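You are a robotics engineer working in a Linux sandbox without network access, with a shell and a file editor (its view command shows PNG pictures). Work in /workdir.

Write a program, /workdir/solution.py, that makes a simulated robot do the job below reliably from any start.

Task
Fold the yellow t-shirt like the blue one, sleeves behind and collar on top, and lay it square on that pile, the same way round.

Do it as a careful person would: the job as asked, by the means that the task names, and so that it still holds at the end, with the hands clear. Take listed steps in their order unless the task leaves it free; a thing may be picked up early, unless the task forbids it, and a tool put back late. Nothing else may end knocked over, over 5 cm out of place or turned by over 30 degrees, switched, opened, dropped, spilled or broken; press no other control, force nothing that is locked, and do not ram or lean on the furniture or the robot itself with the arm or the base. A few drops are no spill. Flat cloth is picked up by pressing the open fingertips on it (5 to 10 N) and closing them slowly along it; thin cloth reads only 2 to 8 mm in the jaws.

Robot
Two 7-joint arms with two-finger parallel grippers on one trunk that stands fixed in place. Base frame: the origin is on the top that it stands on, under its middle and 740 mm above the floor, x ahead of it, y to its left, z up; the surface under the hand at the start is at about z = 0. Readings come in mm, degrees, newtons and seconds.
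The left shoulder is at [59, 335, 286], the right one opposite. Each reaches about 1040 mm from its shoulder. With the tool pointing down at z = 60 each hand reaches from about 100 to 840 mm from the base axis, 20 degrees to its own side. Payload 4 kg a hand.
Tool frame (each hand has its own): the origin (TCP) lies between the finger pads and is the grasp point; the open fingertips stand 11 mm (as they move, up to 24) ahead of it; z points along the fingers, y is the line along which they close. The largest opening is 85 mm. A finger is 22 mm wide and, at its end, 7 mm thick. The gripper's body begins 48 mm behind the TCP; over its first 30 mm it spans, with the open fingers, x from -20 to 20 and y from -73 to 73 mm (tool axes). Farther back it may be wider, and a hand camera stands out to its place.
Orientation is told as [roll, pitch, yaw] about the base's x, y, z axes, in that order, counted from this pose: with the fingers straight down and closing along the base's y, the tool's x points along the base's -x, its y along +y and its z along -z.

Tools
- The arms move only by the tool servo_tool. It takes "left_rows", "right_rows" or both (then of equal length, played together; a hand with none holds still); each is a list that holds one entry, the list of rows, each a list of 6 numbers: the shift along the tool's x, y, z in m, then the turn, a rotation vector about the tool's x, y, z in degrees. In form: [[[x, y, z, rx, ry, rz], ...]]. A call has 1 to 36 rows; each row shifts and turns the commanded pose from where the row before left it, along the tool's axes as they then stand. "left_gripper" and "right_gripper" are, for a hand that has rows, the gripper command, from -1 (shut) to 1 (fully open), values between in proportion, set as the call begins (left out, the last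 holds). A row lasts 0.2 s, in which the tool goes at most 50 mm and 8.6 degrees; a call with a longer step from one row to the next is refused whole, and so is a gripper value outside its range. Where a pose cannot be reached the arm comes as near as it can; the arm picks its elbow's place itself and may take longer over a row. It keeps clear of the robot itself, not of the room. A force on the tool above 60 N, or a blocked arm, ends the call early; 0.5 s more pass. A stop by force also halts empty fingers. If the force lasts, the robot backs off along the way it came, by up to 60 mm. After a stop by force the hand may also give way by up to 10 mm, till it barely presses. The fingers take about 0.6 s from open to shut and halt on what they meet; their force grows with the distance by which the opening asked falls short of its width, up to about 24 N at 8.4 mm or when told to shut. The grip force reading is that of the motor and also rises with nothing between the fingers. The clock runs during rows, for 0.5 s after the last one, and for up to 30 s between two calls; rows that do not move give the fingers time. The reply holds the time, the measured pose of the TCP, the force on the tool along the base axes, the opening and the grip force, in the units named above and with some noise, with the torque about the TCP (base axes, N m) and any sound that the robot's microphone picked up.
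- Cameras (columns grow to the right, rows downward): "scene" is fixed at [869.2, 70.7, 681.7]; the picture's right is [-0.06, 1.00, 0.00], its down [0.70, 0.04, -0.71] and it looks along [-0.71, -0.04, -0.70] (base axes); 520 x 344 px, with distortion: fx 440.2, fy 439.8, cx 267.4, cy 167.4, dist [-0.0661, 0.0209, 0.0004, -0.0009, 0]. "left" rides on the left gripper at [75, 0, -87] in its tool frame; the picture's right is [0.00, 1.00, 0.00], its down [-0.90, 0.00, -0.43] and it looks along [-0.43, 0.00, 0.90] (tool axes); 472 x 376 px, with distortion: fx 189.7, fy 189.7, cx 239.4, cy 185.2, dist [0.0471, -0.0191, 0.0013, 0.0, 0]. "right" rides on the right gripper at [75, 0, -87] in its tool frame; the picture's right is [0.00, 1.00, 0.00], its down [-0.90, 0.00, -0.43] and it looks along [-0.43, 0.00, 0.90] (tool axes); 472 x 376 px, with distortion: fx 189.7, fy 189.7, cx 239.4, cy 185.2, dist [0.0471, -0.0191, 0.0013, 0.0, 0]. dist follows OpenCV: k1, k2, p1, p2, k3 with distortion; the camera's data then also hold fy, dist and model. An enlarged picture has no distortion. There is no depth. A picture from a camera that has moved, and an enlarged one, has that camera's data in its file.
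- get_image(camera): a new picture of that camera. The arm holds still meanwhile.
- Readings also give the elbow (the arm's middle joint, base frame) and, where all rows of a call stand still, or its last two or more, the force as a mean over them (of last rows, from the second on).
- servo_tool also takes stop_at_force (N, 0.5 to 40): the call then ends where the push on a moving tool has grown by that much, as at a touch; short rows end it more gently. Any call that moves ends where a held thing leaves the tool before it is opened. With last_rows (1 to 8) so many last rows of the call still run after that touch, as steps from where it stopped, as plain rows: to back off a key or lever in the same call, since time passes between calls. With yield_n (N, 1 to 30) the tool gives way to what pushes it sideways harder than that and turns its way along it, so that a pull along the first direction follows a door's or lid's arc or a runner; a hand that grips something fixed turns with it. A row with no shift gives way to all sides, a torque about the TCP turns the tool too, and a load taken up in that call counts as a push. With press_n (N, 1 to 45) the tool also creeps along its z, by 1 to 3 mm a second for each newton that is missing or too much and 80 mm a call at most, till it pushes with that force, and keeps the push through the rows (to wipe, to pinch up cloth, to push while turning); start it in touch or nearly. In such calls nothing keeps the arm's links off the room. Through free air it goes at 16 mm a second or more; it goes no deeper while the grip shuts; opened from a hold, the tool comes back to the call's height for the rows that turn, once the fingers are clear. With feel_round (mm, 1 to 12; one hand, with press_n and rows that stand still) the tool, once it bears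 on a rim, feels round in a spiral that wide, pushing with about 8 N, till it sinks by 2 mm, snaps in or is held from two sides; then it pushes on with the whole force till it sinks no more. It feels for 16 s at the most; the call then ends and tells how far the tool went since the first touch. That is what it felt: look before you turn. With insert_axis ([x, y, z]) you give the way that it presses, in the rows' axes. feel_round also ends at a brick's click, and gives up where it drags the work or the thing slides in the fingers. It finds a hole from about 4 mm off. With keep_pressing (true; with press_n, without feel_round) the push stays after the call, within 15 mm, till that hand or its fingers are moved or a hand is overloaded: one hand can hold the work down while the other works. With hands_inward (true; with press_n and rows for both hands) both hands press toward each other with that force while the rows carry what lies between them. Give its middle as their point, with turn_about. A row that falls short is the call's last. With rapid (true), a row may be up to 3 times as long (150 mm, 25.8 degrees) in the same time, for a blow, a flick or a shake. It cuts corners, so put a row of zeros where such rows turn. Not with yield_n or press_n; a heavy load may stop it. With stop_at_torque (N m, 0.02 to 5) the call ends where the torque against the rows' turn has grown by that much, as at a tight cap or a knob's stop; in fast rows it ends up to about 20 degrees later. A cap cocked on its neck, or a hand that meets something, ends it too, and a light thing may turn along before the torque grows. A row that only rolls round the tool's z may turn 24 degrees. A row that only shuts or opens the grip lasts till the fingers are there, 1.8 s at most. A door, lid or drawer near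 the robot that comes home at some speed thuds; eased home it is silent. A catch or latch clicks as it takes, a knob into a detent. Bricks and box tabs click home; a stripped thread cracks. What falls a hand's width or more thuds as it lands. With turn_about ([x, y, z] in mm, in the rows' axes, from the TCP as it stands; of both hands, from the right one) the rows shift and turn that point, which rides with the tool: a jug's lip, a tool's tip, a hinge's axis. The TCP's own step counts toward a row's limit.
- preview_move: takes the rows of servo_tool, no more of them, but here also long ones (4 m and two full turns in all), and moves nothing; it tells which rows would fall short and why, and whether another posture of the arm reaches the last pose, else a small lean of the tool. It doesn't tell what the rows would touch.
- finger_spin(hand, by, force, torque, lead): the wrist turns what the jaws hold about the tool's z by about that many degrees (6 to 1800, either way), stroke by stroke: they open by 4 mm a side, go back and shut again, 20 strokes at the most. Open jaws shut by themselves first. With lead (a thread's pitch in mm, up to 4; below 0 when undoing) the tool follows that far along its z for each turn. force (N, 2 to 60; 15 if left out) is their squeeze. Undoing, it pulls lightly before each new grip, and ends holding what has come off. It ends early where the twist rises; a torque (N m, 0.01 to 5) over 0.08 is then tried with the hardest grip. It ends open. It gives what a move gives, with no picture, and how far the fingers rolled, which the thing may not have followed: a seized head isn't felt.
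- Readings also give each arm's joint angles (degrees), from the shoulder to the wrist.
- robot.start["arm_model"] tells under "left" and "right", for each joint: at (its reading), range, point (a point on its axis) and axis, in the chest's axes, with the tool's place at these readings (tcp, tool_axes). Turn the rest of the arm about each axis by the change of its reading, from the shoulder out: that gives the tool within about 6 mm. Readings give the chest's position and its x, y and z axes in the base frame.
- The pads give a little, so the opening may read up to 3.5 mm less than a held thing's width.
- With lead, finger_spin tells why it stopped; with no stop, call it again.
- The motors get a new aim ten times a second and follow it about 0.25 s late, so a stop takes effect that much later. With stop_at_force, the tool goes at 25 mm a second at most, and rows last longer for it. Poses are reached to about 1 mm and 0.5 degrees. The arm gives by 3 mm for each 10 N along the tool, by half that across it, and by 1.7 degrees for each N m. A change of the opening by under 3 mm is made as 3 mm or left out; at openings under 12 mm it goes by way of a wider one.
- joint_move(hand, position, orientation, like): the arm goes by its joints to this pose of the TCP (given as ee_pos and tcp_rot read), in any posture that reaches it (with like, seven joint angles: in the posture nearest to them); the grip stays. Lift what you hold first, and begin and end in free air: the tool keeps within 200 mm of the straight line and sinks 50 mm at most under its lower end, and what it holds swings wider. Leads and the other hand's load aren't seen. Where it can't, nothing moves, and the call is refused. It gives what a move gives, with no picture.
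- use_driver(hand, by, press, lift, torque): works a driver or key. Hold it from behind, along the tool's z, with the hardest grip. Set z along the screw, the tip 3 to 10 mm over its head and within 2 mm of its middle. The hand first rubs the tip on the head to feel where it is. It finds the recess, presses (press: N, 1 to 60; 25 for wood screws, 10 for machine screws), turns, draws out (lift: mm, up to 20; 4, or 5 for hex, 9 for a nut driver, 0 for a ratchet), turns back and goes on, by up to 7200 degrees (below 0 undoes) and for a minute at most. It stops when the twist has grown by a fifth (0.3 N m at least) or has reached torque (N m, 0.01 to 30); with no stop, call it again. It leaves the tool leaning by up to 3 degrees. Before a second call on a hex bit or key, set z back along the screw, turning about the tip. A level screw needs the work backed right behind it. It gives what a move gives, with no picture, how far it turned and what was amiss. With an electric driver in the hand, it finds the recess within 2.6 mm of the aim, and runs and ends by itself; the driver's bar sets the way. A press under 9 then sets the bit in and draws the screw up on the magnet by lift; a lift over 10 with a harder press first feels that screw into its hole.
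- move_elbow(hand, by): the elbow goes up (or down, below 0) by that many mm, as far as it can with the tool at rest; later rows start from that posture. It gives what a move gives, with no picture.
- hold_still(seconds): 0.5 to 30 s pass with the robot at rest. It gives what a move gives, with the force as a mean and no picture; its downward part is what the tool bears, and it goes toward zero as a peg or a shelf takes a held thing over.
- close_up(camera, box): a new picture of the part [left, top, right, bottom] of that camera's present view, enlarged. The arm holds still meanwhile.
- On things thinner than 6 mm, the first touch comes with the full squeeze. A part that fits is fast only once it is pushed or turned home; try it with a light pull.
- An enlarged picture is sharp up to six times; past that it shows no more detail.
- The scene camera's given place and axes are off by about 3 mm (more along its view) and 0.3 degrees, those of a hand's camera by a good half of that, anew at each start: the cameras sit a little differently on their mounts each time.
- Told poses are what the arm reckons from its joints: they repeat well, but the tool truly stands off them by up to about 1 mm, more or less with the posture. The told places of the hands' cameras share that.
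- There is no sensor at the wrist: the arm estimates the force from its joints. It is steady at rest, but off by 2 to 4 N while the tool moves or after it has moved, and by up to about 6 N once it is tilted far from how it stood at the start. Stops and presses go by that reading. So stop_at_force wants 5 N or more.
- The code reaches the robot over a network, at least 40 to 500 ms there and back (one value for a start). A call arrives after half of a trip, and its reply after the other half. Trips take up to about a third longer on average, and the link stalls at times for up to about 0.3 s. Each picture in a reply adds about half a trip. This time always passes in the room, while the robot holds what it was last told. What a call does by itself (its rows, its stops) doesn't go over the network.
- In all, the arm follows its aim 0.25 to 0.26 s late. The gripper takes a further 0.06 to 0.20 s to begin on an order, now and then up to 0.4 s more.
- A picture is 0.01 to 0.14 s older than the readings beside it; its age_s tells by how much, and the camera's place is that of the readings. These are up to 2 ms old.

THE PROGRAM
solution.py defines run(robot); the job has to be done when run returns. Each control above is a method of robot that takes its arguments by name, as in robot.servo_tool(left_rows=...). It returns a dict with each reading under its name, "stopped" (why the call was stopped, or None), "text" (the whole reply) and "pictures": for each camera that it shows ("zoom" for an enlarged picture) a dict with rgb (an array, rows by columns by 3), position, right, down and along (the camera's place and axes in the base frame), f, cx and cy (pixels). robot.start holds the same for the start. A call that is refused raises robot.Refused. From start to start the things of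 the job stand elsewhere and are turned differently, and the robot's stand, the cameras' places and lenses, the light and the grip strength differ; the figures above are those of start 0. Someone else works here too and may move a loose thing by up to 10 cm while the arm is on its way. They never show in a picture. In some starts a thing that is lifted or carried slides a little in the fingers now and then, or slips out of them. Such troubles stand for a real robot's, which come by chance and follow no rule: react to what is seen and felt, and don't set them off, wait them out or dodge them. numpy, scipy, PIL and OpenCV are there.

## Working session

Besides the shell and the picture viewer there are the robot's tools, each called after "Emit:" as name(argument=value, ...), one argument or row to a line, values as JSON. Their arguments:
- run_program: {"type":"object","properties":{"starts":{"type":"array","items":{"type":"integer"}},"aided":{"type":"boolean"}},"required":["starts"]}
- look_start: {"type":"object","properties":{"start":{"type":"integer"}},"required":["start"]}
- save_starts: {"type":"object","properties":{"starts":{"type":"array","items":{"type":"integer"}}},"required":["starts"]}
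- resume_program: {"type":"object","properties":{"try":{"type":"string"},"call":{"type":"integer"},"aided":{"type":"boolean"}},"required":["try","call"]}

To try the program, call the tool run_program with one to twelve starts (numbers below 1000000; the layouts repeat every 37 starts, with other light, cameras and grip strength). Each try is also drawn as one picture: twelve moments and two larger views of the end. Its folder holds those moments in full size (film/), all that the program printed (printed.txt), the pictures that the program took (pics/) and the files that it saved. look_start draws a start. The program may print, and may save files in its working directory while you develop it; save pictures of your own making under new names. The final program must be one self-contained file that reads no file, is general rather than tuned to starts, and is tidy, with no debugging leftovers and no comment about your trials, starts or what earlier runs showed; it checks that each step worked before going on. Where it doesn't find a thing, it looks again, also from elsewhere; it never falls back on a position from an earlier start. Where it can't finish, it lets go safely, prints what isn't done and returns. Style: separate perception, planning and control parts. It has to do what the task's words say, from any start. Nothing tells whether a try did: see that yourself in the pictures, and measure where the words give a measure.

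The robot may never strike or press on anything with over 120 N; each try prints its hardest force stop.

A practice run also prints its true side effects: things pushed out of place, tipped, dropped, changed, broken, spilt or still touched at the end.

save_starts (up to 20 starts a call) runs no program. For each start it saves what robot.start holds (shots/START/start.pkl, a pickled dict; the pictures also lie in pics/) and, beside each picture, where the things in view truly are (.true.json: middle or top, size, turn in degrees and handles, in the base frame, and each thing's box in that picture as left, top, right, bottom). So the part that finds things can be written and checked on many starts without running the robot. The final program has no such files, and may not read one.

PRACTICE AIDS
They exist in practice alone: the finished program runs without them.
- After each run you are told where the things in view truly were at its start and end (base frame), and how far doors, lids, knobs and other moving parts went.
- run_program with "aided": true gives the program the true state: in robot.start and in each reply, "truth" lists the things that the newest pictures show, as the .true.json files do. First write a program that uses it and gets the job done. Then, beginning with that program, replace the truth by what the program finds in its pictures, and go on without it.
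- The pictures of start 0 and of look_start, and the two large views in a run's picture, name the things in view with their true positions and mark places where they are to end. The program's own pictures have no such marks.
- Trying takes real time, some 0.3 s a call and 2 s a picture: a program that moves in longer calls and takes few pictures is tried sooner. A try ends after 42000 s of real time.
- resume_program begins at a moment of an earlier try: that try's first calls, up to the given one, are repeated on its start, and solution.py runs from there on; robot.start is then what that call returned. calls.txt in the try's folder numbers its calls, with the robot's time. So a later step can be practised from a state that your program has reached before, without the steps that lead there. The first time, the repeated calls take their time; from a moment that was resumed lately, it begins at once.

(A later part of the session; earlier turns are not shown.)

```bash
cd /workdir && cat src/20_arm.py src/30_moves.py
```

```text
# ================================================================ planning: what the arms can do
# A pose is (x, y, z of the fingertips, heading of the hand's camera, lean toward x, lean toward y).

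SHOULDER = {"left": np.array([59.0, 335.0, 286.0]), "right": np.array([59.0, -335.0, 286.0])}
UPPER_ARM, FOREARM, HAND, FINGER = 421.0, 314.0, 310.0, 24.0
JOINT_LOW = np.array([-175, -126, -175, 2, -175, -117, -175.0])
JOINT_HIGH = np.array([175, 126, 175, 145, 175, 117, 175.0])
JOINT_MARGIN = np.array([30, 20, 30, 7, 30, 14, 25.0])
JOINT_SIGN = {"left": np.array([-1, 1, 1, 1, 1, 1, 1.0]), "right": np.array([1, 1, -1, 1, -1, 1, -1.0])}
ELBOW_SWIVELS = np.array([-65, -32, 0, 32, 65.0])
SIDE_LEANS = (-18, 0, 18)
PARK = {"left": np.array([380, 520, 300, 0, 0, 0.0]), "right": np.array([380, -520, 300, 0, 0, 0.0])}
# An arm is a chain of balls from the shoulder to the fingers; the slack covers the model's error.
BALL_RADIUS = np.array([52, 50, 50, 50, 46, 46, 46, 46, 46, 46, 42, 34, 22, 22, 16.0])
BALL_SLACK = np.array([8, 15, 22, 30, 25, 20, 12, 6, 5, 4, 3, 3, 3, 3, 3.0])
FEASIBLE = 9.0  # highest cost of a plan that is carried out
UP = np.array([0, 0, 1.0])


def tool_axes(pose):
    lean = np.radians(pose[..., 4:6])
    angle, toward, heading = length(lean), unit(lean), direction(pose[..., 3])
    share = dot(heading, toward)
    z = np.concatenate([toward * np.sin(angle), -np.cos(angle)], -1)
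    x = np.concatenate([heading + toward * share * (np.cos(angle) - 1), share * np.sin(angle)], -1)
    return x, cross(z, x), z


def azimuth(hand, pose):
    return bearing(pose[..., :2] - SHOULDER[hand][:2])


def elbow_and_wrist(hand, pose, swivel=0.0):
    wrist = pose[..., :3] - tool_axes(pose)[2] * (HAND + FINGER)
    out = unit(wrist - SHOULDER[hand])
    span = np.clip(length(wrist - SHOULDER[hand]), 120, UPPER_ARM + FOREARM - 1)
    up = unit(UP - out * out[..., 2:])
    up = up * np.cos(np.radians(swivel)) + cross(out, up) * np.sin(np.radians(swivel))
    ahead = (UPPER_ARM ** 2 - FOREARM ** 2 + span ** 2) / (2 * span)
    return SHOULDER[hand] + out * ahead + up * np.sqrt(np.maximum(UPPER_ARM ** 2 - ahead ** 2, 0)), wrist


def strain(hand, pose):
    """How far a pose lies outside the arm's easy range of stretch and wrist bend."""
    elbow, wrist = elbow_and_wrist(hand, pose)
    span = length(wrist - SHOULDER[hand])[..., 0]
    bend = np.degrees(np.arccos(np.clip(dot(unit(wrist - elbow), tool_axes(pose)[2])[..., 0], -1, 1)))
    return (np.maximum(span - 712, 0) + np.maximum(280 - span, 0) + 3 * np.maximum(bend - 102, 0)
            + 5 * np.maximum(length(pose[..., 4:6])[..., 0] - 62, 0))


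def lean_into_reach(hand, poses, level):
    """The poses with the least lean added that brings them in reach, and a cost for each.

    Poses marked level only lean about the line of closing, so that both fingers meet the table,
    and the fingertips' lower corner then takes the place of their middle.
    """
    outward, heading = unit(poses[:, :2] - SHOULDER[hand][:2]), direction(poses[:, 3])
    toward = np.where(level[:, None], heading * np.where(dot(heading, outward) < 0, -1, 1), outward)
    leans = np.arange(-40, 61, 2.0)
    options = np.repeat(poses[:, None], len(leans), 1)
    options[..., 4:6] += toward[:, None] * leans[:, None]
    strains = strain(hand, options)
    rows, best = np.arange(len(poses)), np.argmin(strains + 0.1 * abs(leans), -1)
    poses = options[rows, best]
    lean = length(poses[:, 4:])
    poses[level, :3] += np.hstack([unit(poses[:, 4:]) * np.minimum(lean / 2, 7), 10 * np.sin(np.radians(lean))])[level]
    return poses, 0.3 * strains[rows, best] + np.where(level, lean[:, 0] / 20, leans[best] / 32) ** 2


def dodge(poses):
    """The poses, with those well above the table moved out of the way of the arms' columns."""
    poses = poses.copy()
    for shoulder in SHOULDER.values():
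        offset = poses[..., :2] - shoulder[:2]
        poses[..., :2] += unit(offset) * np.maximum(np.clip(poses[..., 2:3] * 1.6, 0, 132) - length(offset), 0)
    return poses


def joints_for(hand, pose, swivel=0.0):
    def turn(a, b, axis):
        return np.degrees(np.arctan2(dot(cross(a, b), axis), dot(a, b)))

    elbow, wrist = elbow_and_wrist(hand, pose, swivel)
    _, y, z = tool_axes(pose)
    upper, fore = unit(elbow - SHOULDER[hand]), unit(wrist - elbow)
    axis4, axis2, axis6 = unit(cross(upper, fore)), unit(cross(UP, upper)), unit(cross(fore, z))
    axis2 = axis2 * np.where(dot(axis2, axis4) < 0, -1, 1)
    axis6 = axis6 * np.where(dot(axis6, axis4) < -0.3, -1, 1)
    return np.concatenate([turn(np.array([0, 1.0, 0]), axis2, UP), turn(UP, upper, axis2), turn(axis2, axis4, upper),
                           turn(upper, fore, axis4), turn(axis4, axis6, fore), turn(fore, z, axis6),
                           turn(axis6, -y, z)], -1)


def forward(hand, joints):
    """Fingertip point, tool axes, and a point and the axis of each joint."""
    cos, sin = np.cos(np.radians(joints))[..., None], np.sin(np.radians(joints))[..., None]
    x, y, z = (np.zeros(joints.shape[:-1] + (3,)) + axis for axis in np.eye(3))
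    point, points, axes = x * 0 + SHOULDER[hand], [], []
    for i in range(7):
        point = point + z * {3: UPPER_ARM, 5: FOREARM}.get(i, 0)
        points.append(point)
        axes.append(y if i % 2 else z)
        c, s = cos[..., i, :], sin[..., i, :]
        if i % 2:
            z, x = z * c + x * s, x * c - z * s
        else:
            x, y = x * c + y * s, y * c - x * s
    return point + z * (HAND + FINGER), (-x, -y, z), np.stack(points, -2), np.stack(axes, -2)


def follow(hand, joints, poses):
    """The joint angles along the poses when the arm follows them with the least joint motion."""
    course = []
    for pose in np.moveaxis(poses, -2, 0):
        goal = tool_axes(pose)
        for _ in range(2):
            tip, tool, points, axes = forward(hand, joints)
            error = np.concatenate([(pose[..., :3] - tip) / 1000, sum(map(cross, tool, goal)) / 2], -1)
            effect = np.concatenate([cross(axes, (tip[..., None, :] - points) / 1000), axes], -1)
            damped = np.swapaxes(effect, -1, -2) @ effect + 1e-4 * np.eye(6)
            joints = joints + np.degrees(effect @ np.linalg.solve(damped, error[..., None]))[..., 0]
        course.append(joints)
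    return np.stack(course, -2)


def balls(hand, joints):
    tip, (x, y, z), points, _ = forward(hand, joints)
    shoulder, elbow, wrist = SHOULDER[hand], points[..., 3, :], points[..., 5, :]
    quarters = (0.25, 0.5, 0.75, 1)
    return np.stack([shoulder + (elbow - shoulder) * q for q in quarters] + [elbow + (wrist - elbow) * q for q in quarters]
                    + [wrist + z * 80, wrist + z * 150, wrist + z * 215, tip - z * 125 + x * 75,
                       tip - z * 75 + y * 40, tip - z * 75 - y * 40, tip - z * 20], -2)


def crowding(gap, wanted):
    return 4 * np.maximum(1 - gap / wanted, 0) ** 2 + 0.3 * np.maximum(-gap, 0)


def room_cost(arm):
    """How close an arm comes to the trunk, the arms' feet and the table."""
    cost = crowding(length(arm[..., :2])[..., 0] - BALL_RADIUS - 25, BALL_SLACK + 15).max(-1)
    for shoulder in SHOULDER.values():
        offset = arm[..., 8:, :] - shoulder
        offset[..., 2] = np.maximum(offset[..., 2] - 20, 0)
        cost = cost + crowding(length(offset)[..., 0] - BALL_RADIUS[8:] - 66, 20).max(-1)
    return cost + crowding(arm[..., :14, 2] - BALL_RADIUS[:14] * 0.8, np.repeat([120, 8], 7)).max(-1)


def pair_cost(arm, other):
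    """How close two arms come to each other."""
    gap = length(arm[..., :, None, :] - other[..., None, :, :])[..., 0] - BALL_RADIUS[:, None] - BALL_RADIUS
    return crowding(gap, BALL_SLACK[:, None] + BALL_SLACK + 8).max((-1, -2))


def joint_cost(joints):
    return crowding(np.minimum(joints - JOINT_LOW, JOINT_HIGH - joints), JOINT_MARGIN).max(-1)


@dataclass
class Plan:
    """Poses for each hand that takes part, and the joint angles to begin with."""
    cost: float
    poses: dict
    joints: dict

    @property
    def rating(self):
        """The cost as it counts in a sum over several moves."""
        return self.cost ** 2 / 4 if self.cost <= FEASIBLE else 60 + self.cost

    def part(self, first, last=None):
        return {hand: poses[first:last] for hand, poses in self.poses.items()}


def postures(hand, track, level, steps, start=None):
    """The ways for one arm to follow a track: poses, first joint angles, balls and costs at each step.

    With start, the present pose and joint angles, the arm goes on from there.
    """
    swivels = np.zeros(1) if start else ELBOW_SWIVELS
    poses, costs = [], []
    for side_lean in SIDE_LEANS:
        leaning = dodge(track)
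        leaning[:, 4:] += direction(track[:, 3]) * side_lean
        leaning, cost = lean_into_reach(hand, leaning, level)
        for flip in (180 * round((start[0][3] - track[0, 3]) / 180),) if start else (0, 180):
            turned = leaning + (0, 0, 0, flip, 0, 0)
            if start:
                turned[0] = start[0]
            else:
                twist = turned[:, 3] - np.unwrap(azimuth(hand, turned), period=360)
                turned[:, 3] -= 360 * np.round((twist.max() + twist.min()) / 720)
            poses += [turned] * len(swivels)
            costs += list((cost.max() + cost.mean()) / 2 + (swivels / 90) ** 2 + (side_lean / 40) ** 2)
    poses = np.array(poses)
    before = np.minimum(steps.astype(int), len(track) - 2)
    share = (steps - before)[:, None]
    first = np.tile(start[1], (len(poses), 1)) if start else joints_for(
        hand, poses[:, 0], np.resize(swivels, len(poses))[:, None])
    course = follow(hand, first, dodge(poses[:, before] * (1 - share) + poses[:, before + 1] * share))
    arm = balls(hand, course)
    jumps = abs(np.diff(course, axis=1, prepend=course[:, :1])).max(-1)
    cost = (room_cost(arm) + joint_cost(course) + 0.5 * crowding(abs(course[..., 5]), 15)
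            + 0.1 * np.maximum(jumps - 25, 0) + np.array(costs)[:, None])
    return poses, course[:, 0], arm, np.nan_to_num(cost, nan=1e6)


def plan_tracks(tracks, level, starts=None):
    """The best hands and postures for one or two tracks of poses.

    With starts, a dict by hand in the order of the tracks, the arms go on from where they are.
    """
    strides = np.diff(tracks, axis=1)
    counts = np.maximum(length(strides[..., :3]) / 80, length(strides[..., 3:]) / 18).max(0)[:, 0].astype(int) + 1
    steps = np.concatenate([[0]] + [i + np.arange(1, n + 1) / n for i, n in enumerate(counts)])
    orders = [tuple(starts)] if starts else [HANDS, HANDS[::-1]] if len(tracks) == 2 else [("left",), ("right",)]

    def crossing(hands):
        return sum(length(track[:, :2] - SHOULDER[hand][:2]).mean() for hand, track in zip(hands, tracks))

    best = Plan(np.inf, {}, {})
    for hands in sorted(orders, key=crossing):
        if len(hands) == 2 and crossing(hands) > min(map(crossing, orders)) + 0.8 * distance(*tracks[:, 0, :2]):
            continue
        ways = [postures(hand, track, level, steps, starts and starts[hand]) for hand, track in zip(hands, tracks)]
        alone = ways[0][3] if len(hands) == 1 else ways[0][3][:, None] + ways[1][3]
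        ranking = np.argsort(alone.max(-1), axis=None)[:360]
        for batch in np.array_split(ranking, len(ranking) // 20 + 1):
            picks = np.unravel_index(batch, alone.shape[:-1])
            cost = alone[picks]
            if cost[0].max() > best.cost:
                break
            if len(hands) == 2:
                cost = cost + pair_cost(ways[0][2][picks[0]], ways[1][2][picks[1]])
            i = np.nanargmin(cost.max(-1))
            if cost[i].max() < best.cost:
                best = Plan(float(cost[i].max()), {h: way[0][pick[i]] for h, way, pick in zip(hands, ways, picks)},
                            {h: way[1][pick[i]] for h, way, pick in zip(hands, ways, picks)})
    return best


def viewpoints(target, away):
    """Hands and poses, the best first, that see the target point from above and from so far away."""
    found = []
    for hand in HANDS:
        outward = unit(target[:2] - SHOULDER[hand][:2])
        twist, lean, side = (a.ravel() for a in np.meshgrid((-90, -45, 0, 45, 90), np.arange(-30, 46, 3), (-12, 0, 12)))
        poses = np.zeros((len(lean), 6))
        poses[:, 3] = bearing(outward) + twist
        poses[:, 4:] = outward * lean[:, None] + left_of(outward) * side[:, None]
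        x, _, z = tool_axes(poses)
        sight = unit(z - 0.1 * x)
        poses[:, :3] = target - sight * away - x * 75 + z * (87 + FINGER)
        joints = joints_for(hand, poses)
        arm = balls(hand, joints)
        other = HANDS[hand == "left"]
        cost = (np.degrees(np.arccos(-sight[:, 2])) / 6 + abs(twist) / 90 + 0.3 * strain(hand, poses) + room_cost(arm)
                + joint_cost(joints) + pair_cost(arm, balls(other, joints_for(other, PARK[other]))))
        found.append((np.nanmin(cost) + distance(target[:2], SHOULDER[hand][:2]) / 150, hand, poses[np.nanargmin(cost)]))
    return [(hand, pose) for _, hand, pose in sorted(found, key=lambda entry: entry[0])]


# ================================================================ planning: moves with the cloth

HOVER = 170.0  # height above a pinch from which the hands come down
HEM_HALF = BODY_WIDTH / 2 - 9  # half the distance of the hands on the hem
SLEEVE_HALF = SLEEVE_SPAN / 2 - 10  # the same on the sleeves, and the most on any two tips
OVERRUN = 22.0  # by so much a lay to full length drags the shirt past its mark
SHORT_RUN = 280.0  # length of a lay that only puts the shirt down between two grasps
THINNEST = 0.9  # opening that tells of cloth between the shut fingers
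PINCH, RELEASE = 2, -6  # places of the pinch and of the first pose of letting go in a move's plan


@dataclass
class Move:
    """Pinch the cloth at the first poses of the tracks, carry it along them and let go at the last."""
    tracks: np.ndarray  # hand, step, pose
    stride: float = 45.0  # longest step in one row
    opening: float = 34.0  # of the fingers before the pinch
    thickness: float = THINNEST  # that the pinched cloth has at least
    sweep: np.ndarray = None  # stroke of the opening fingers that wipes the cloth off them
    opens_out: bool = False  # it is worth finishing even with one hand

    def plan(self, starts=None):
        """Adds two poses that come down, unless the hands already hold the cloth, and six that let go and leave."""
        tracks = []
        for track in self.tracks:
            end = track[-1]
            if self.sweep is None:
                leave = [end - np.r_[tool_axes(end)[2] * back, 0, 0, 0] for back in (1, 3, 6, 25, 55)]
            else:
                leave = [end + np.r_[self.sweep * share, rise, 0, 0, 0]
                         for share, rise in ((0, -1), (0.05, -2), (0.4, -3), (1, -3), (1.1, 25))]
            above = np.r_[leave[-1][:2], end[2] + HOVER, end[3], end[4:] / 2]
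            approach = [] if starts else [track[0] + (0, 0, rise, 0, 0, 0) for rise in (HOVER, 30)]
            tracks.append([*approach, *track, *leave, above])
        level = np.zeros(len(tracks[0]), bool)
        level[1:PINCH + 1] = not starts
        level[RELEASE - 1:-1] = self.sweep is not None
        return plan_tracks(np.array(tracks), level, starts)


def grip(centre, angle, half, height, lean=0.0):
    """Two hands side by side, or one for half = 0, closing along the angle and leaning back against it."""
    along, across = direction(angle), left_of(direction(angle))
    splay = 0.25 * max(110 - half, 0)
    return [[*(centre + across * side * half), height, angle + 90, *(-along * lean - across * side * splay)]
            for side in ((1, -1) if half else (0,))]


def tracks_of(grips):
    return np.swapaxes(np.array(grips, float), 0, 1)


def turns_to(angle, start, period=360):
    """The ways to count an angle that the hands can turn to from the start."""
    options = angle + period * (np.round((start - angle) / period) + np.arange(-1, 2))
    return options[abs(options - start) <= 0.58 * period + 15]


def swing_over(start, start_angle, end, end_angle, half, height, lean=0.0):
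    """Grips that carry hanging cloth from one place to another, turning it where the arms have most room."""
    turn = end_angle - start_angle
    pull = min(abs(turn) / 120 + 0.2, 0.8)
    via = (start + end) / 2 * (1 - pull) + np.array([390.0, 0]) * pull
    return [grip((1 - t) ** 2 * start + 2 * t * (1 - t) * (2 * via - (start + end) / 2) + t * t * end,
                 start_angle + turn * t, half, height, lean * t) for t in (0.25, 0.5, 0.75, 1)]


def drape(frame, angle, half, hang, run):
    """Grips that lay cloth hanging so far down over a run from the frame's origin along its v."""
    steps = ((-7, hang + 17), (18, 0.1 * hang + 0.9 * run - 28), (0.59 * run, 0.49 * run), (run, 8))
    return [grip(frame.world((0, v)), angle, half, height) for v, height in steps]


def pull_out(point, height, inward, frame):
    """Lift the shirt by one point and put it down in the frame."""
    angle = bearing(inward)
    grips = [grip(point, angle, 0, height), grip(point, angle, 0, height + 110), grip(point + inward * 60, angle, 0, 350),
             *drape(frame, angle, 0, 400, SHORT_RUN)]
    return Move(tracks_of(grips), stride=55, opens_out=True)


def short_lay(frame, angle, half):
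    """Put down the shirt that hangs stretched between the hands."""
    return drape(frame, angle, half, SHORT_RUN + 15, SHORT_RUN)


def spread_out(tips, frame, end_angle):
    """Lift the shirt by two tips, stretch it on the way to the first pose of a short lay, and put it down."""
    centre, angle, half = tips.mean(0), bearing(tips[0] - tips[1]) - 90, distance(*tips) / 2
    slack = min(half, SLEEVE_HALF - 40)
    grips = [grip(centre, angle, half, 0), grip(centre, angle, slack, 110), grip(centre, angle, max(slack, 125), 300),
             *swing_over(centre, angle, frame.world((0, -7)), end_angle, max(slack, 140), 380),
             *short_lay(frame, end_angle, SLEEVE_HALF)]
    return Move(tracks_of(grips), stride=55, opens_out=True)


def hem_lay(corners, inward, frame, end_angle, run):
    """Lift the shirt by its hem corners and lay it out in the frame."""
    centre, angle = corners.mean(0), bearing(inward)
    half = distance(*corners) / 2 - 6
    lifted, frame = centre + inward * 110, frame.moved(0, -OVERRUN * (run > SHORT_RUN))
    grips = [grip(centre + inward * 4, angle, half, 0), grip(centre + inward * 38, angle, min(half, HEM_HALF), 100),
             grip(lifted, angle, HEM_HALF, 330),
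             *swing_over(lifted, angle, frame.world((0, -7)), end_angle, HEM_HALF, BODY_LENGTH + 27)[:-1],
             *drape(frame, end_angle, HEM_HALF, BODY_LENGTH, run)]
    return Move(tracks_of(grips), stride=55, sweep=frame.v * 30, opens_out=True)


def side_fold(frame, side, sleeve=(222, 110), corner=(148, 427)):
    """Fold one side over on to the back, by its sleeve and its hem corner, given as (distance from the middle, v)."""
    outward = frame.u * side
    tracks = []
    for u, v in (sleeve, corner):
        radius = u - crease(v) - 10.5
        turns = np.radians([0, 25, 50, 75, 100, 125, 145, 165, 180])
        tracks.append([[*frame.world((side * (u - radius * (1 - np.cos(turn))), v)),
                        0.85 * radius * np.sin(turn) + 16 * turn / np.pi, bearing(outward) + 90,
                        *(outward * 30 * (turn / np.pi) ** 1.5)] for turn in turns])
    return Move(np.array(tracks))


def half_fold(frame, middle_u=0.0, half=CREASE_U[1] - 10, hem=BODY_LENGTH + 5, step=0.0):
    """Fold the hem up to the collar; where its layers end a step apart, the fingers take so much more."""
    start, end = hem - 6 - step / 2, 2 * (FOLDED_LENGTH + 13) - hem + 22 + step
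    radius = (start - end) / 2
    return Move(tracks_of([
        grip(frame.world((middle_u * (1 - turn / np.pi), start - radius * (1 - np.cos(turn)))), frame.angle + 180, half,
             0.7 * radius * np.sin(turn) + 24 * turn / np.pi, 30 * (turn / np.pi) ** 1.5)
        for turn in np.radians(np.arange(0, 181, 20))]), stride=48, opening=34 + step)


def carry(frame, fold, half, bite, pile, touch, hang_lean, end_lean):
    """Lift the folded shirt so far in from its fold, and lay it face up on the pile, collar first.

    The fingers have to take all layers; else the side folds open while the shirt hangs.
    """
    angle, held = frame.angle + 180, fold - bite
    end_angle, collar_end = nearest_turn(pile.angle, angle), pile.moved(0, 4 - fold / 2)
    grips = [grip(frame.world((0, held - back)), angle, half, height)
             for back, height in ((0, 1), (13, 60), (78, 180), (138, 270))]
    grips += swing_over(frame.world((0, held - 138)), angle, collar_end.world((0, touch)), end_angle, half,
                        PILE_HEIGHT + 250, hang_lean)
    steps = ((touch, 190 - bite, 0), (touch + 35, 177 - bite, 0.1), (110, 127 - bite, 0.4), (held - 35, 60, 0.8), (held - 9, 16, 1))
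    grips += [grip(collar_end.world((0, v)), end_angle, half, PILE_HEIGHT + height, hang_lean + (end_lean - hang_lean) * share)
              for v, height, share in steps]
    return Move(tracks_of(grips), stride=40, opening=2 * bite + 10, thickness=4.2)
```

```bash
cd /workdir && cat src/35_choose.py src/40_arms.py
```

```text
# ================================================================ planning: where to work

@dataclass
class Choice:
    """A move with its plan, the frame in which it leaves the shirt, and a cost that counts later moves too."""
    cost: float = np.inf
    move: Move = None
    plan: Plan = None
    frame: Frame = None


def by_cost(entries):
    return sorted(entries, key=lambda entry: entry[0])


def alike(frame, other):
    return distance(frame.origin, other.origin) / 60 + abs(nearest_turn(frame.angle - other.angle, 0)) / 18 < 1


def cheapest(options, limit=np.inf):
    """The best of some (cost, move, frame), with the arms' effort added."""
    best = Choice()
    for cost, move, frame in by_cost(options):
        if cost + 1 > min(best.cost, limit):
            break
        plan = move.plan()
        if cost + plan.rating < best.cost:
            best = Choice(cost + plan.rating, move, plan, frame)
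    return best


def choose_carry(frame, pile, fold=FOLDED_LENGTH, half=68.0, bite=19.0):
    manners = ((0, -11, 0, 45), (1, 9, 35, 45), (2, -11, 0, 20), (4, 19, 30, 25), (6, -11, -20, 0))
    return cheapest((cost, carry(frame, fold, half, bite, pile, *manner), pile) for cost, *manner in manners)


class Workplace:
    """The table and the pile on it: where the shirt has room, and how to get it there."""

    def __init__(self, table, pile):
        self.pile, self.shunned = pile, []
        self.grid = grid = Grid((350, 0), 850, 4.0)
        things = grid.fill(pile.world(PILE_CORNERS * 1.03))
        for foot, radius in FEET:
            things |= length(grid.points - foot)[..., 0] < radius
        self.to_edge, self.to_things = self.depth(grid.fill(table)), self.depth(~things)
        self.coarse = Grid((350, 0), 850, 16.0)
        spots = np.concatenate([self.coarse.points, np.zeros(self.coarse.points.shape[:2] + (4,))], -1)
        self.effort = [np.minimum(strain(hand, spots) / 25, 6) ** 1.5 for hand in HANDS]
        self.folding_frames = self.find_folding_frames()

    def shun(self, frame):
        """Make a frame in which something went wrong, and those like it, a worse choice."""
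        self.shunned.append(frame)
        self.folding_frames = by_cost((cost + 6 * alike(frame, other), other) for cost, other in self.folding_frames)

    def depth(self, mask):
        inside, outside = (cv2.distanceTransform(m.astype(np.uint8), cv2.DIST_L2, 5) for m in (mask, ~mask))
        return (inside - outside) * self.grid.cell

    def cloth_cost(self, points):
        """For cloth that only has to lie there; the last but one axis counts the points."""
        return (crowding(self.grid.read(self.to_edge, points).min(-1) + 20, 45)
                + crowding(self.grid.read(self.to_things, points).min(-1) + 5, 30))

    def pinch_cost(self, points):
        """For cloth that has to be pinched there."""
        return (crowding(self.grid.read(self.to_edge, points).min(-1) - 15, 35)
                + crowding(self.grid.read(self.to_things, points).min(-1) - 22, 30))

    def reach_cost(self, one, other):
        """A quick guess of how hard two hands reach these places."""
        left, right = self.effort
        read = self.coarse.read
        return np.minimum(read(left, one) + read(right, other), read(left, other) + read(right, one))

    def frames(self, lying, pinched, pairs, count, angle_cost):
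        """Some (cost, frame) in which a pattern has room; the best, and not too much alike."""
        x, y, angle = (a.ravel() for a in np.meshgrid(np.arange(150, 700, 12.0), np.arange(-420, 421, 12.0),
                                                      np.arange(0, 360, 5.0)))
        centres = np.stack([x, y], -1)
        roomy = np.minimum(self.grid.read(self.to_edge, centres), self.grid.read(self.to_things, centres)) > 90
        centres, angle = centres[roomy], angle[roomy]
        v = direction(angle)
        origins = centres - v * lying[:, 1].mean()

        def place(uv):
            return origins[:, None] + left_of(v)[:, None] * uv[:, :1] + v[:, None] * uv[:, 1:]

        room = self.cloth_cost(place(lying)) + self.pinch_cost(place(pinched))
        cost = (room + angle_cost(angle) + length(centres - (400, 0))[:, 0] / 400
                + sum(self.reach_cost(*np.moveaxis(place(pair), 1, 0)) for pair in pairs) / len(pairs))
        found = []
        while len(found) < count and cost.size and cost.min() < 60:
            i = cost.argmin()
            found.append((room[i], Frame(origins[i], angle[i])))
            cost[length(centres - centres[i])[:, 0] / 50 + abs((angle - angle[i] + 180) % 360 - 180) / 18 < 1] = np.inf
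        return found

    def find_folding_frames(self):
        """Some (cost, frame) in which the shirt can be laid, folded and taken to the pile, the best first."""
        pinched = mirrored([(222, 110), (148, 427), (148, 465)])
        pairs = [pinched[:2], pinched[3:5], mirrored([(67, 437)]), mirrored([(68, 210)]), mirrored([(67, 40)])]
        rated = []
        for cost, frame in self.frames(dense(PATTERN, 35), pinched, pairs, 40, lambda angle: np.maximum(
                abs((angle - self.pile.angle) % 360 - 180) - 110, 0) / 10):
            limit = min([known for known, _ in rated], default=np.inf) + 12
            for move in (half_fold(frame), side_fold(frame, 1), side_fold(frame, -1)):
                if cost < limit:
                    cost += move.plan().rating
            if cost < limit:
                lay = tracks_of(drape(frame.moved(0, -OVERRUN), frame.angle, HEM_HALF, BODY_LENGTH, BODY_LENGTH))
                cost += plan_tracks(lay, np.arange(4) == 3).rating
            if cost < limit:
                rated.append((cost + min(choose_carry(frame, self.pile).cost, 70), frame))
        return by_cost(rated)

    def rest_frames(self, half, hem, count, sideways):
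        """Some (cost, frame) for a short lay that leaves the hem at this v.

        Either hand reaches either corner of a hem that points at the robot; sideways says how much that is worth.
        """
        body = dense(np.array([(-170, -30), (170, -30), (170, SHORT_RUN), (-170, SHORT_RUN)]), 35)
        hands = mirrored([(half, SHORT_RUN)])
        pinched = np.vstack([mirrored([(155, hem - 25), (155, hem + 25)]), hands * (0.95, 1.1)])
        pairs = [mirrored([(half, 0)]), hands, mirrored([(155, hem)])]
        frames = self.frames(body, pinched, pairs, count, lambda angle: sideways * direction(angle)[:, 0] ** 2)
        return by_cost((cost + 6 * sum(alike(frame, other) for other in self.shunned), frame) for cost, frame in frames)

    def choose_spread(self, tips):
        angle = bearing(tips[0] - tips[1]) - 90
        return cheapest((cost + 2 * frame.v[0] ** 2, spread_out(tips, frame, end_angle), frame)
                        for cost, frame in self.rest_frames(SLEEVE_HALF, 0, 24, 2)
                        for end_angle in turns_to(frame.angle, angle, 180))

    def choose_pull(self, point, height, inward):
        return cheapest((cost, pull_out(point, height, inward, frame), frame)
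                        for cost, frame in self.rest_frames(HEM_HALF, 0, 6, 0))

    def choose_flat_lay(self, corners, inward, face_up, limit=np.inf):
        """The lay that leaves the shirt face down, ready to be folded."""
        return cheapest(((cost, hem_lay(corners, inward, frame, end_angle, BODY_LENGTH), frame)
                         for cost, frame in self.folding_frames[:6]
                         for end_angle in turns_to(frame.angle + (0 if face_up else 180), bearing(inward))), limit)

    def choose_rest(self, corners, inward, face_up, limit):
        """The short lay, if any is under the limit, after which a flat lay is easy; and which face is then up."""
        best, best_face = Choice(limit), face_up
        least = self.folding_frames[0][0]
        for cost, frame in self.rest_frames(HEM_HALF, SHORT_RUN, 30, 4):
            for turned in (False, True):
                rest = cheapest(((cost, hem_lay(corners, inward, frame, end_angle, SHORT_RUN), frame) for end_angle in
                                 turns_to(frame.angle + (0 if turned else 180), bearing(inward))), best.cost - least)
                if rest.cost + least < min(best.cost, least + 50):
                    hem = frame.world(mirrored([(HEM_HALF + 4, SHORT_RUN + 10)]))
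                    rest.cost += self.choose_flat_lay(hem, -frame.v, face_up != turned, best.cost - rest.cost).cost
                    if rest.cost < best.cost:
                        best, best_face = rest, face_up != turned
            if best.cost < least + 8:
                break
        return best, best_face

    def choose_hem_lay(self, corners, inward, face_up, may_rest):
        """The next lay by the hem and, if it is a short one, whether it leaves the shirt face up."""
        flat = self.choose_flat_lay(corners, inward, face_up)
        if flat.cost > self.folding_frames[0][0] + (8 if may_rest else 25):
            rest, face = self.choose_rest(corners, inward, face_up, flat.cost - 4)
            if rest.move:
                return rest, face
        return flat, None

    def single_pinches(self, outline):
        """Some (point, height) at which one hand may pinch the cloth, on the table or on the pile."""
        tips = [inset_point(outline, tip, 17) for tip in find_tips(outline)[0]]
        grid = Grid(middle(outline), 300, 10.0)
        inner = grid.points[spread(grid.fill(outline), -1)]
        on_pile = sorted(inner[(abs(self.pile.local(inner)) < PILE_SIZE / 2 - 25).all(-1)][::7],
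                         key=lambda point: self.pile.local(point)[1])
        free = sorted((point for point in (*tips, *inner[::25]) if self.pinch_cost(point[None]) < 5),
                      key=lambda point: -distance(point, middle(outline)))
        return [(point, PILE_HEIGHT - 3) for point in on_pile[:6]] + [(point, 0) for point in free[:6]]


# ================================================================ control: the arms

TOOL_AT_REST = np.diag([-1.0, 1.0, -1.0])
RELEASE_OPENING = 28.0


class Stuck(Exception):
    """A move that could not be made."""


def tool_frame(pose):
    """The TCP's place and the tool's rotation matrix."""
    axes = np.stack(tool_axes(pose), -1)
    return pose[:3] - axes[:, 2] * FINGER, axes


class Arms:
    """Moves the hands by poses and keeps the last readings."""

    def __init__(self, robot):
        self.robot, self.reply = robot, robot.start
        self.aim = {hand: self.pose(hand) for hand in HANDS}

    def call(self, tool, **arguments):
        self.reply = getattr(self.robot, tool)(**arguments)
        return self.reply["stopped"]

    def joints(self, hand):
        return np.array(self.reply[hand + "_joint angles"]) * JOINT_SIGN[hand]

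    def width(self, hand):
        return self.reply[hand + "_width"]

    def grip_force(self, hand):
        return self.reply[hand + "_grasp_force"]

    def force(self, hand):
        return np.array(self.reply[hand + "_ft_force"])

    def pose(self, hand, heading=0.0):
        """The measured pose, its heading counted within half a turn of the given one."""
        axes = Rotation.from_euler("xyz", self.reply[hand + "_tcp_rot"], degrees=True).as_matrix() @ TOOL_AT_REST
        lean = unit(axes[:2, 2]) * np.degrees(np.arccos(np.clip(-axes[2, 2], -1, 1)))
        upright = Rotation.from_rotvec([-lean[1], lean[0], 0], degrees=True).apply(axes[:, 0])
        tip = np.array(self.reply[hand + "_ee_pos"]) + axes[:, 2] * FINGER
        return np.array([*tip, nearest_turn(bearing(upright), heading), *lean])

    def glide(self, poses, stride=45.0, opening=None, **options):
        """Lead the hands together through their poses, by at most stride per row. Tells what stopped them."""
        hands = list(poses)
        corners = np.array([[self.aim[hand], *poses[hand]] for hand in hands])
        legs = np.diff(corners, axis=1)
        turn = 7.0 if options else 13.0
        counts = np.maximum(length(legs[..., :3]) / stride, length(legs[..., 3:]) / turn).max(0)[:, 0]
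        course = np.concatenate([corners[:, :1]] + [
            dodge(corners[:, i, None] + legs[:, i, None] * (np.arange(1, n + 1) / n)[:, None])
            for i, n in enumerate(np.maximum(np.ceil(counts), 1).astype(int))], 1)
        for first in range(0, course.shape[1] - 1, 36):
            arguments = dict(options) or {"rapid": True}
            for hand, part in zip(hands, course[:, first:first + 37]):
                frames = [tool_frame(pose) for pose in part]
                arguments[hand + "_rows"] = [[
                    [*(axes.T @ (next_place - place) / 1000).tolist(),
                     *Rotation.from_matrix(axes.T @ next_axes).as_rotvec(degrees=True).tolist()]
                    for (place, axes), (next_place, next_axes) in zip(frames, frames[1:])]]
                if opening is not None:
                    arguments[hand + "_gripper"] = opening / 42.5 - 1
            stopped = self.call("servo_tool", **arguments)
            for hand, part in zip(hands, course[:, first:first + 37]):
                measured = self.pose(hand, part[-1, 3])
                astray = distance(measured[:3], part[-1, :3]) > 12
                stopped = stopped or ("fell short" if astray and not options else None)
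                self.aim[hand] = measured if stopped or "press_n" in options else part[-1]
            if stopped:
                return stopped
        return None

    def swing(self, hand, pose, joints):
        """Move one arm by its joints. Tells whether it arrived."""
        place, axes = tool_frame(pose)
        if abs(joints - self.joints(hand)).max() > 8 or distance(self.aim[hand][:3], pose[:3]) > 3:
            orientation = Rotation.from_matrix(axes @ TOOL_AT_REST).as_euler("xyz", degrees=True)
            try:
                self.call("joint_move", hand=hand, position=place.tolist(), orientation=orientation.tolist(),
                          like=(joints * JOINT_SIGN[hand]).tolist())
            except self.robot.Refused:
                return False
            self.aim[hand] = self.pose(hand)
        self.aim[hand][3] = nearest_turn(self.aim[hand][3], pose[3])
        return distance(self.aim[hand][:3], pose[:3]) < 10

    def travel(self, poses, joints=()):
        """Bring the hands to their poses one after the other; a hand without one is parked."""
        poses = {**PARK, **poses}
        goal = {hand: joints[hand] if hand in joints else joints_for(hand, poses[hand]) for hand in HANDS}
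        share = np.linspace(0, 1, 12)[1:, None]
        swept = {hand: balls(hand, self.joints(hand) * (1 - share) + goal[hand] * share) for hand in HANDS}

        def risk(order):
            one, other = order
            return max(pair_cost(swept[one], balls(other, self.joints(other))).max(),
                       pair_cost(swept[other], balls(one, goal[one])).max())

        order = min((HANDS, HANDS[::-1]), key=risk)
        if risk(order) < 3 and all(self.swing(hand, poses[hand], goal[hand]) for hand in order):
            return
        for hands in (order, order[::-1]):
            for hand in (*hands, hands[0]):
                self.swing(hand, PARK[hand], joints_for(hand, PARK[hand]))
            if all(self.swing(hand, poses[hand], goal[hand]) for hand in hands):
                return
        raise Stuck("the arms found no way to their next places")

    def lift_off(self, hands):
        """Open the hands where they are and lift them, each as far as it can."""
        self.glide({hand: [self.aim[hand] + (0, 0, rise, 0, 0, 0) for rise in (1, 3, 6, 20)] for hand in hands},
                   opening=RELEASE_OPENING)
        for hand in hands:
            above = self.aim[hand] * (1, 1, 0, 1, 1, 1) + (0, 0, max(self.aim[hand][2], 180), 0, 0, 0)
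            if self.glide({hand: [above]}, 70):
                self.glide({hand: [above + np.r_[50 * unit((350, 0) - above[:2]), 0, 0, 0, 0]]}, 70)

    def withdraw(self):
        """Let go of anything that is held, and park the hands."""
        try:
            low = [hand for hand in HANDS if self.width(hand) < 15 or self.aim[hand][2] < 120]
            if low:
                self.lift_off(low)
            self.travel({})
        except (Stuck, self.robot.Refused):
            print("The arms could not be parked.")

    def picture(self, camera):
        picture = self.robot.get_image(camera=camera)["pictures"][camera]
        return picture if camera == "scene" else dict(picture, free_rows=0.545 * len(picture["rgb"]))

    def close_up(self, hand, points):
        """An enlarged picture, by the hand's camera, of the part that holds these points."""
        whole = self.picture(hand)
        size = np.array(whole["rgb"].shape[1::-1])
        pixels = np.clip(np.stack(project(whole, points), -1), 0, size)
        extent = size * np.clip((np.ptp(pixels, axis=0) / size).max(), 0.2, 1)
        corner = np.clip((pixels.min(0) + pixels.max(0) - extent) / 2, 0, size - extent)
        box = [int(v) for v in (*corner, *(corner + extent))]
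        part = self.robot.close_up(camera=hand, box=box)["pictures"]["zoom"]
        rows = len(part["rgb"])
        return dict(part, free_rows=min(rows, (whole["free_rows"] - corner[1]) / extent[1] * rows))

    def look_down(self, centre, radius, height=0.0, choice=0):
        """An enlarged picture of a disc from above; choice 1 takes it with the second best hand."""
        hand, pose = viewpoints(np.array([*centre, height]), max(2.15 * radius, 430))[choice]
        self.travel({hand: pose})
        return self.close_up(hand, at_height(centre + radius * direction(np.arange(0, 360, 20)), height))
```

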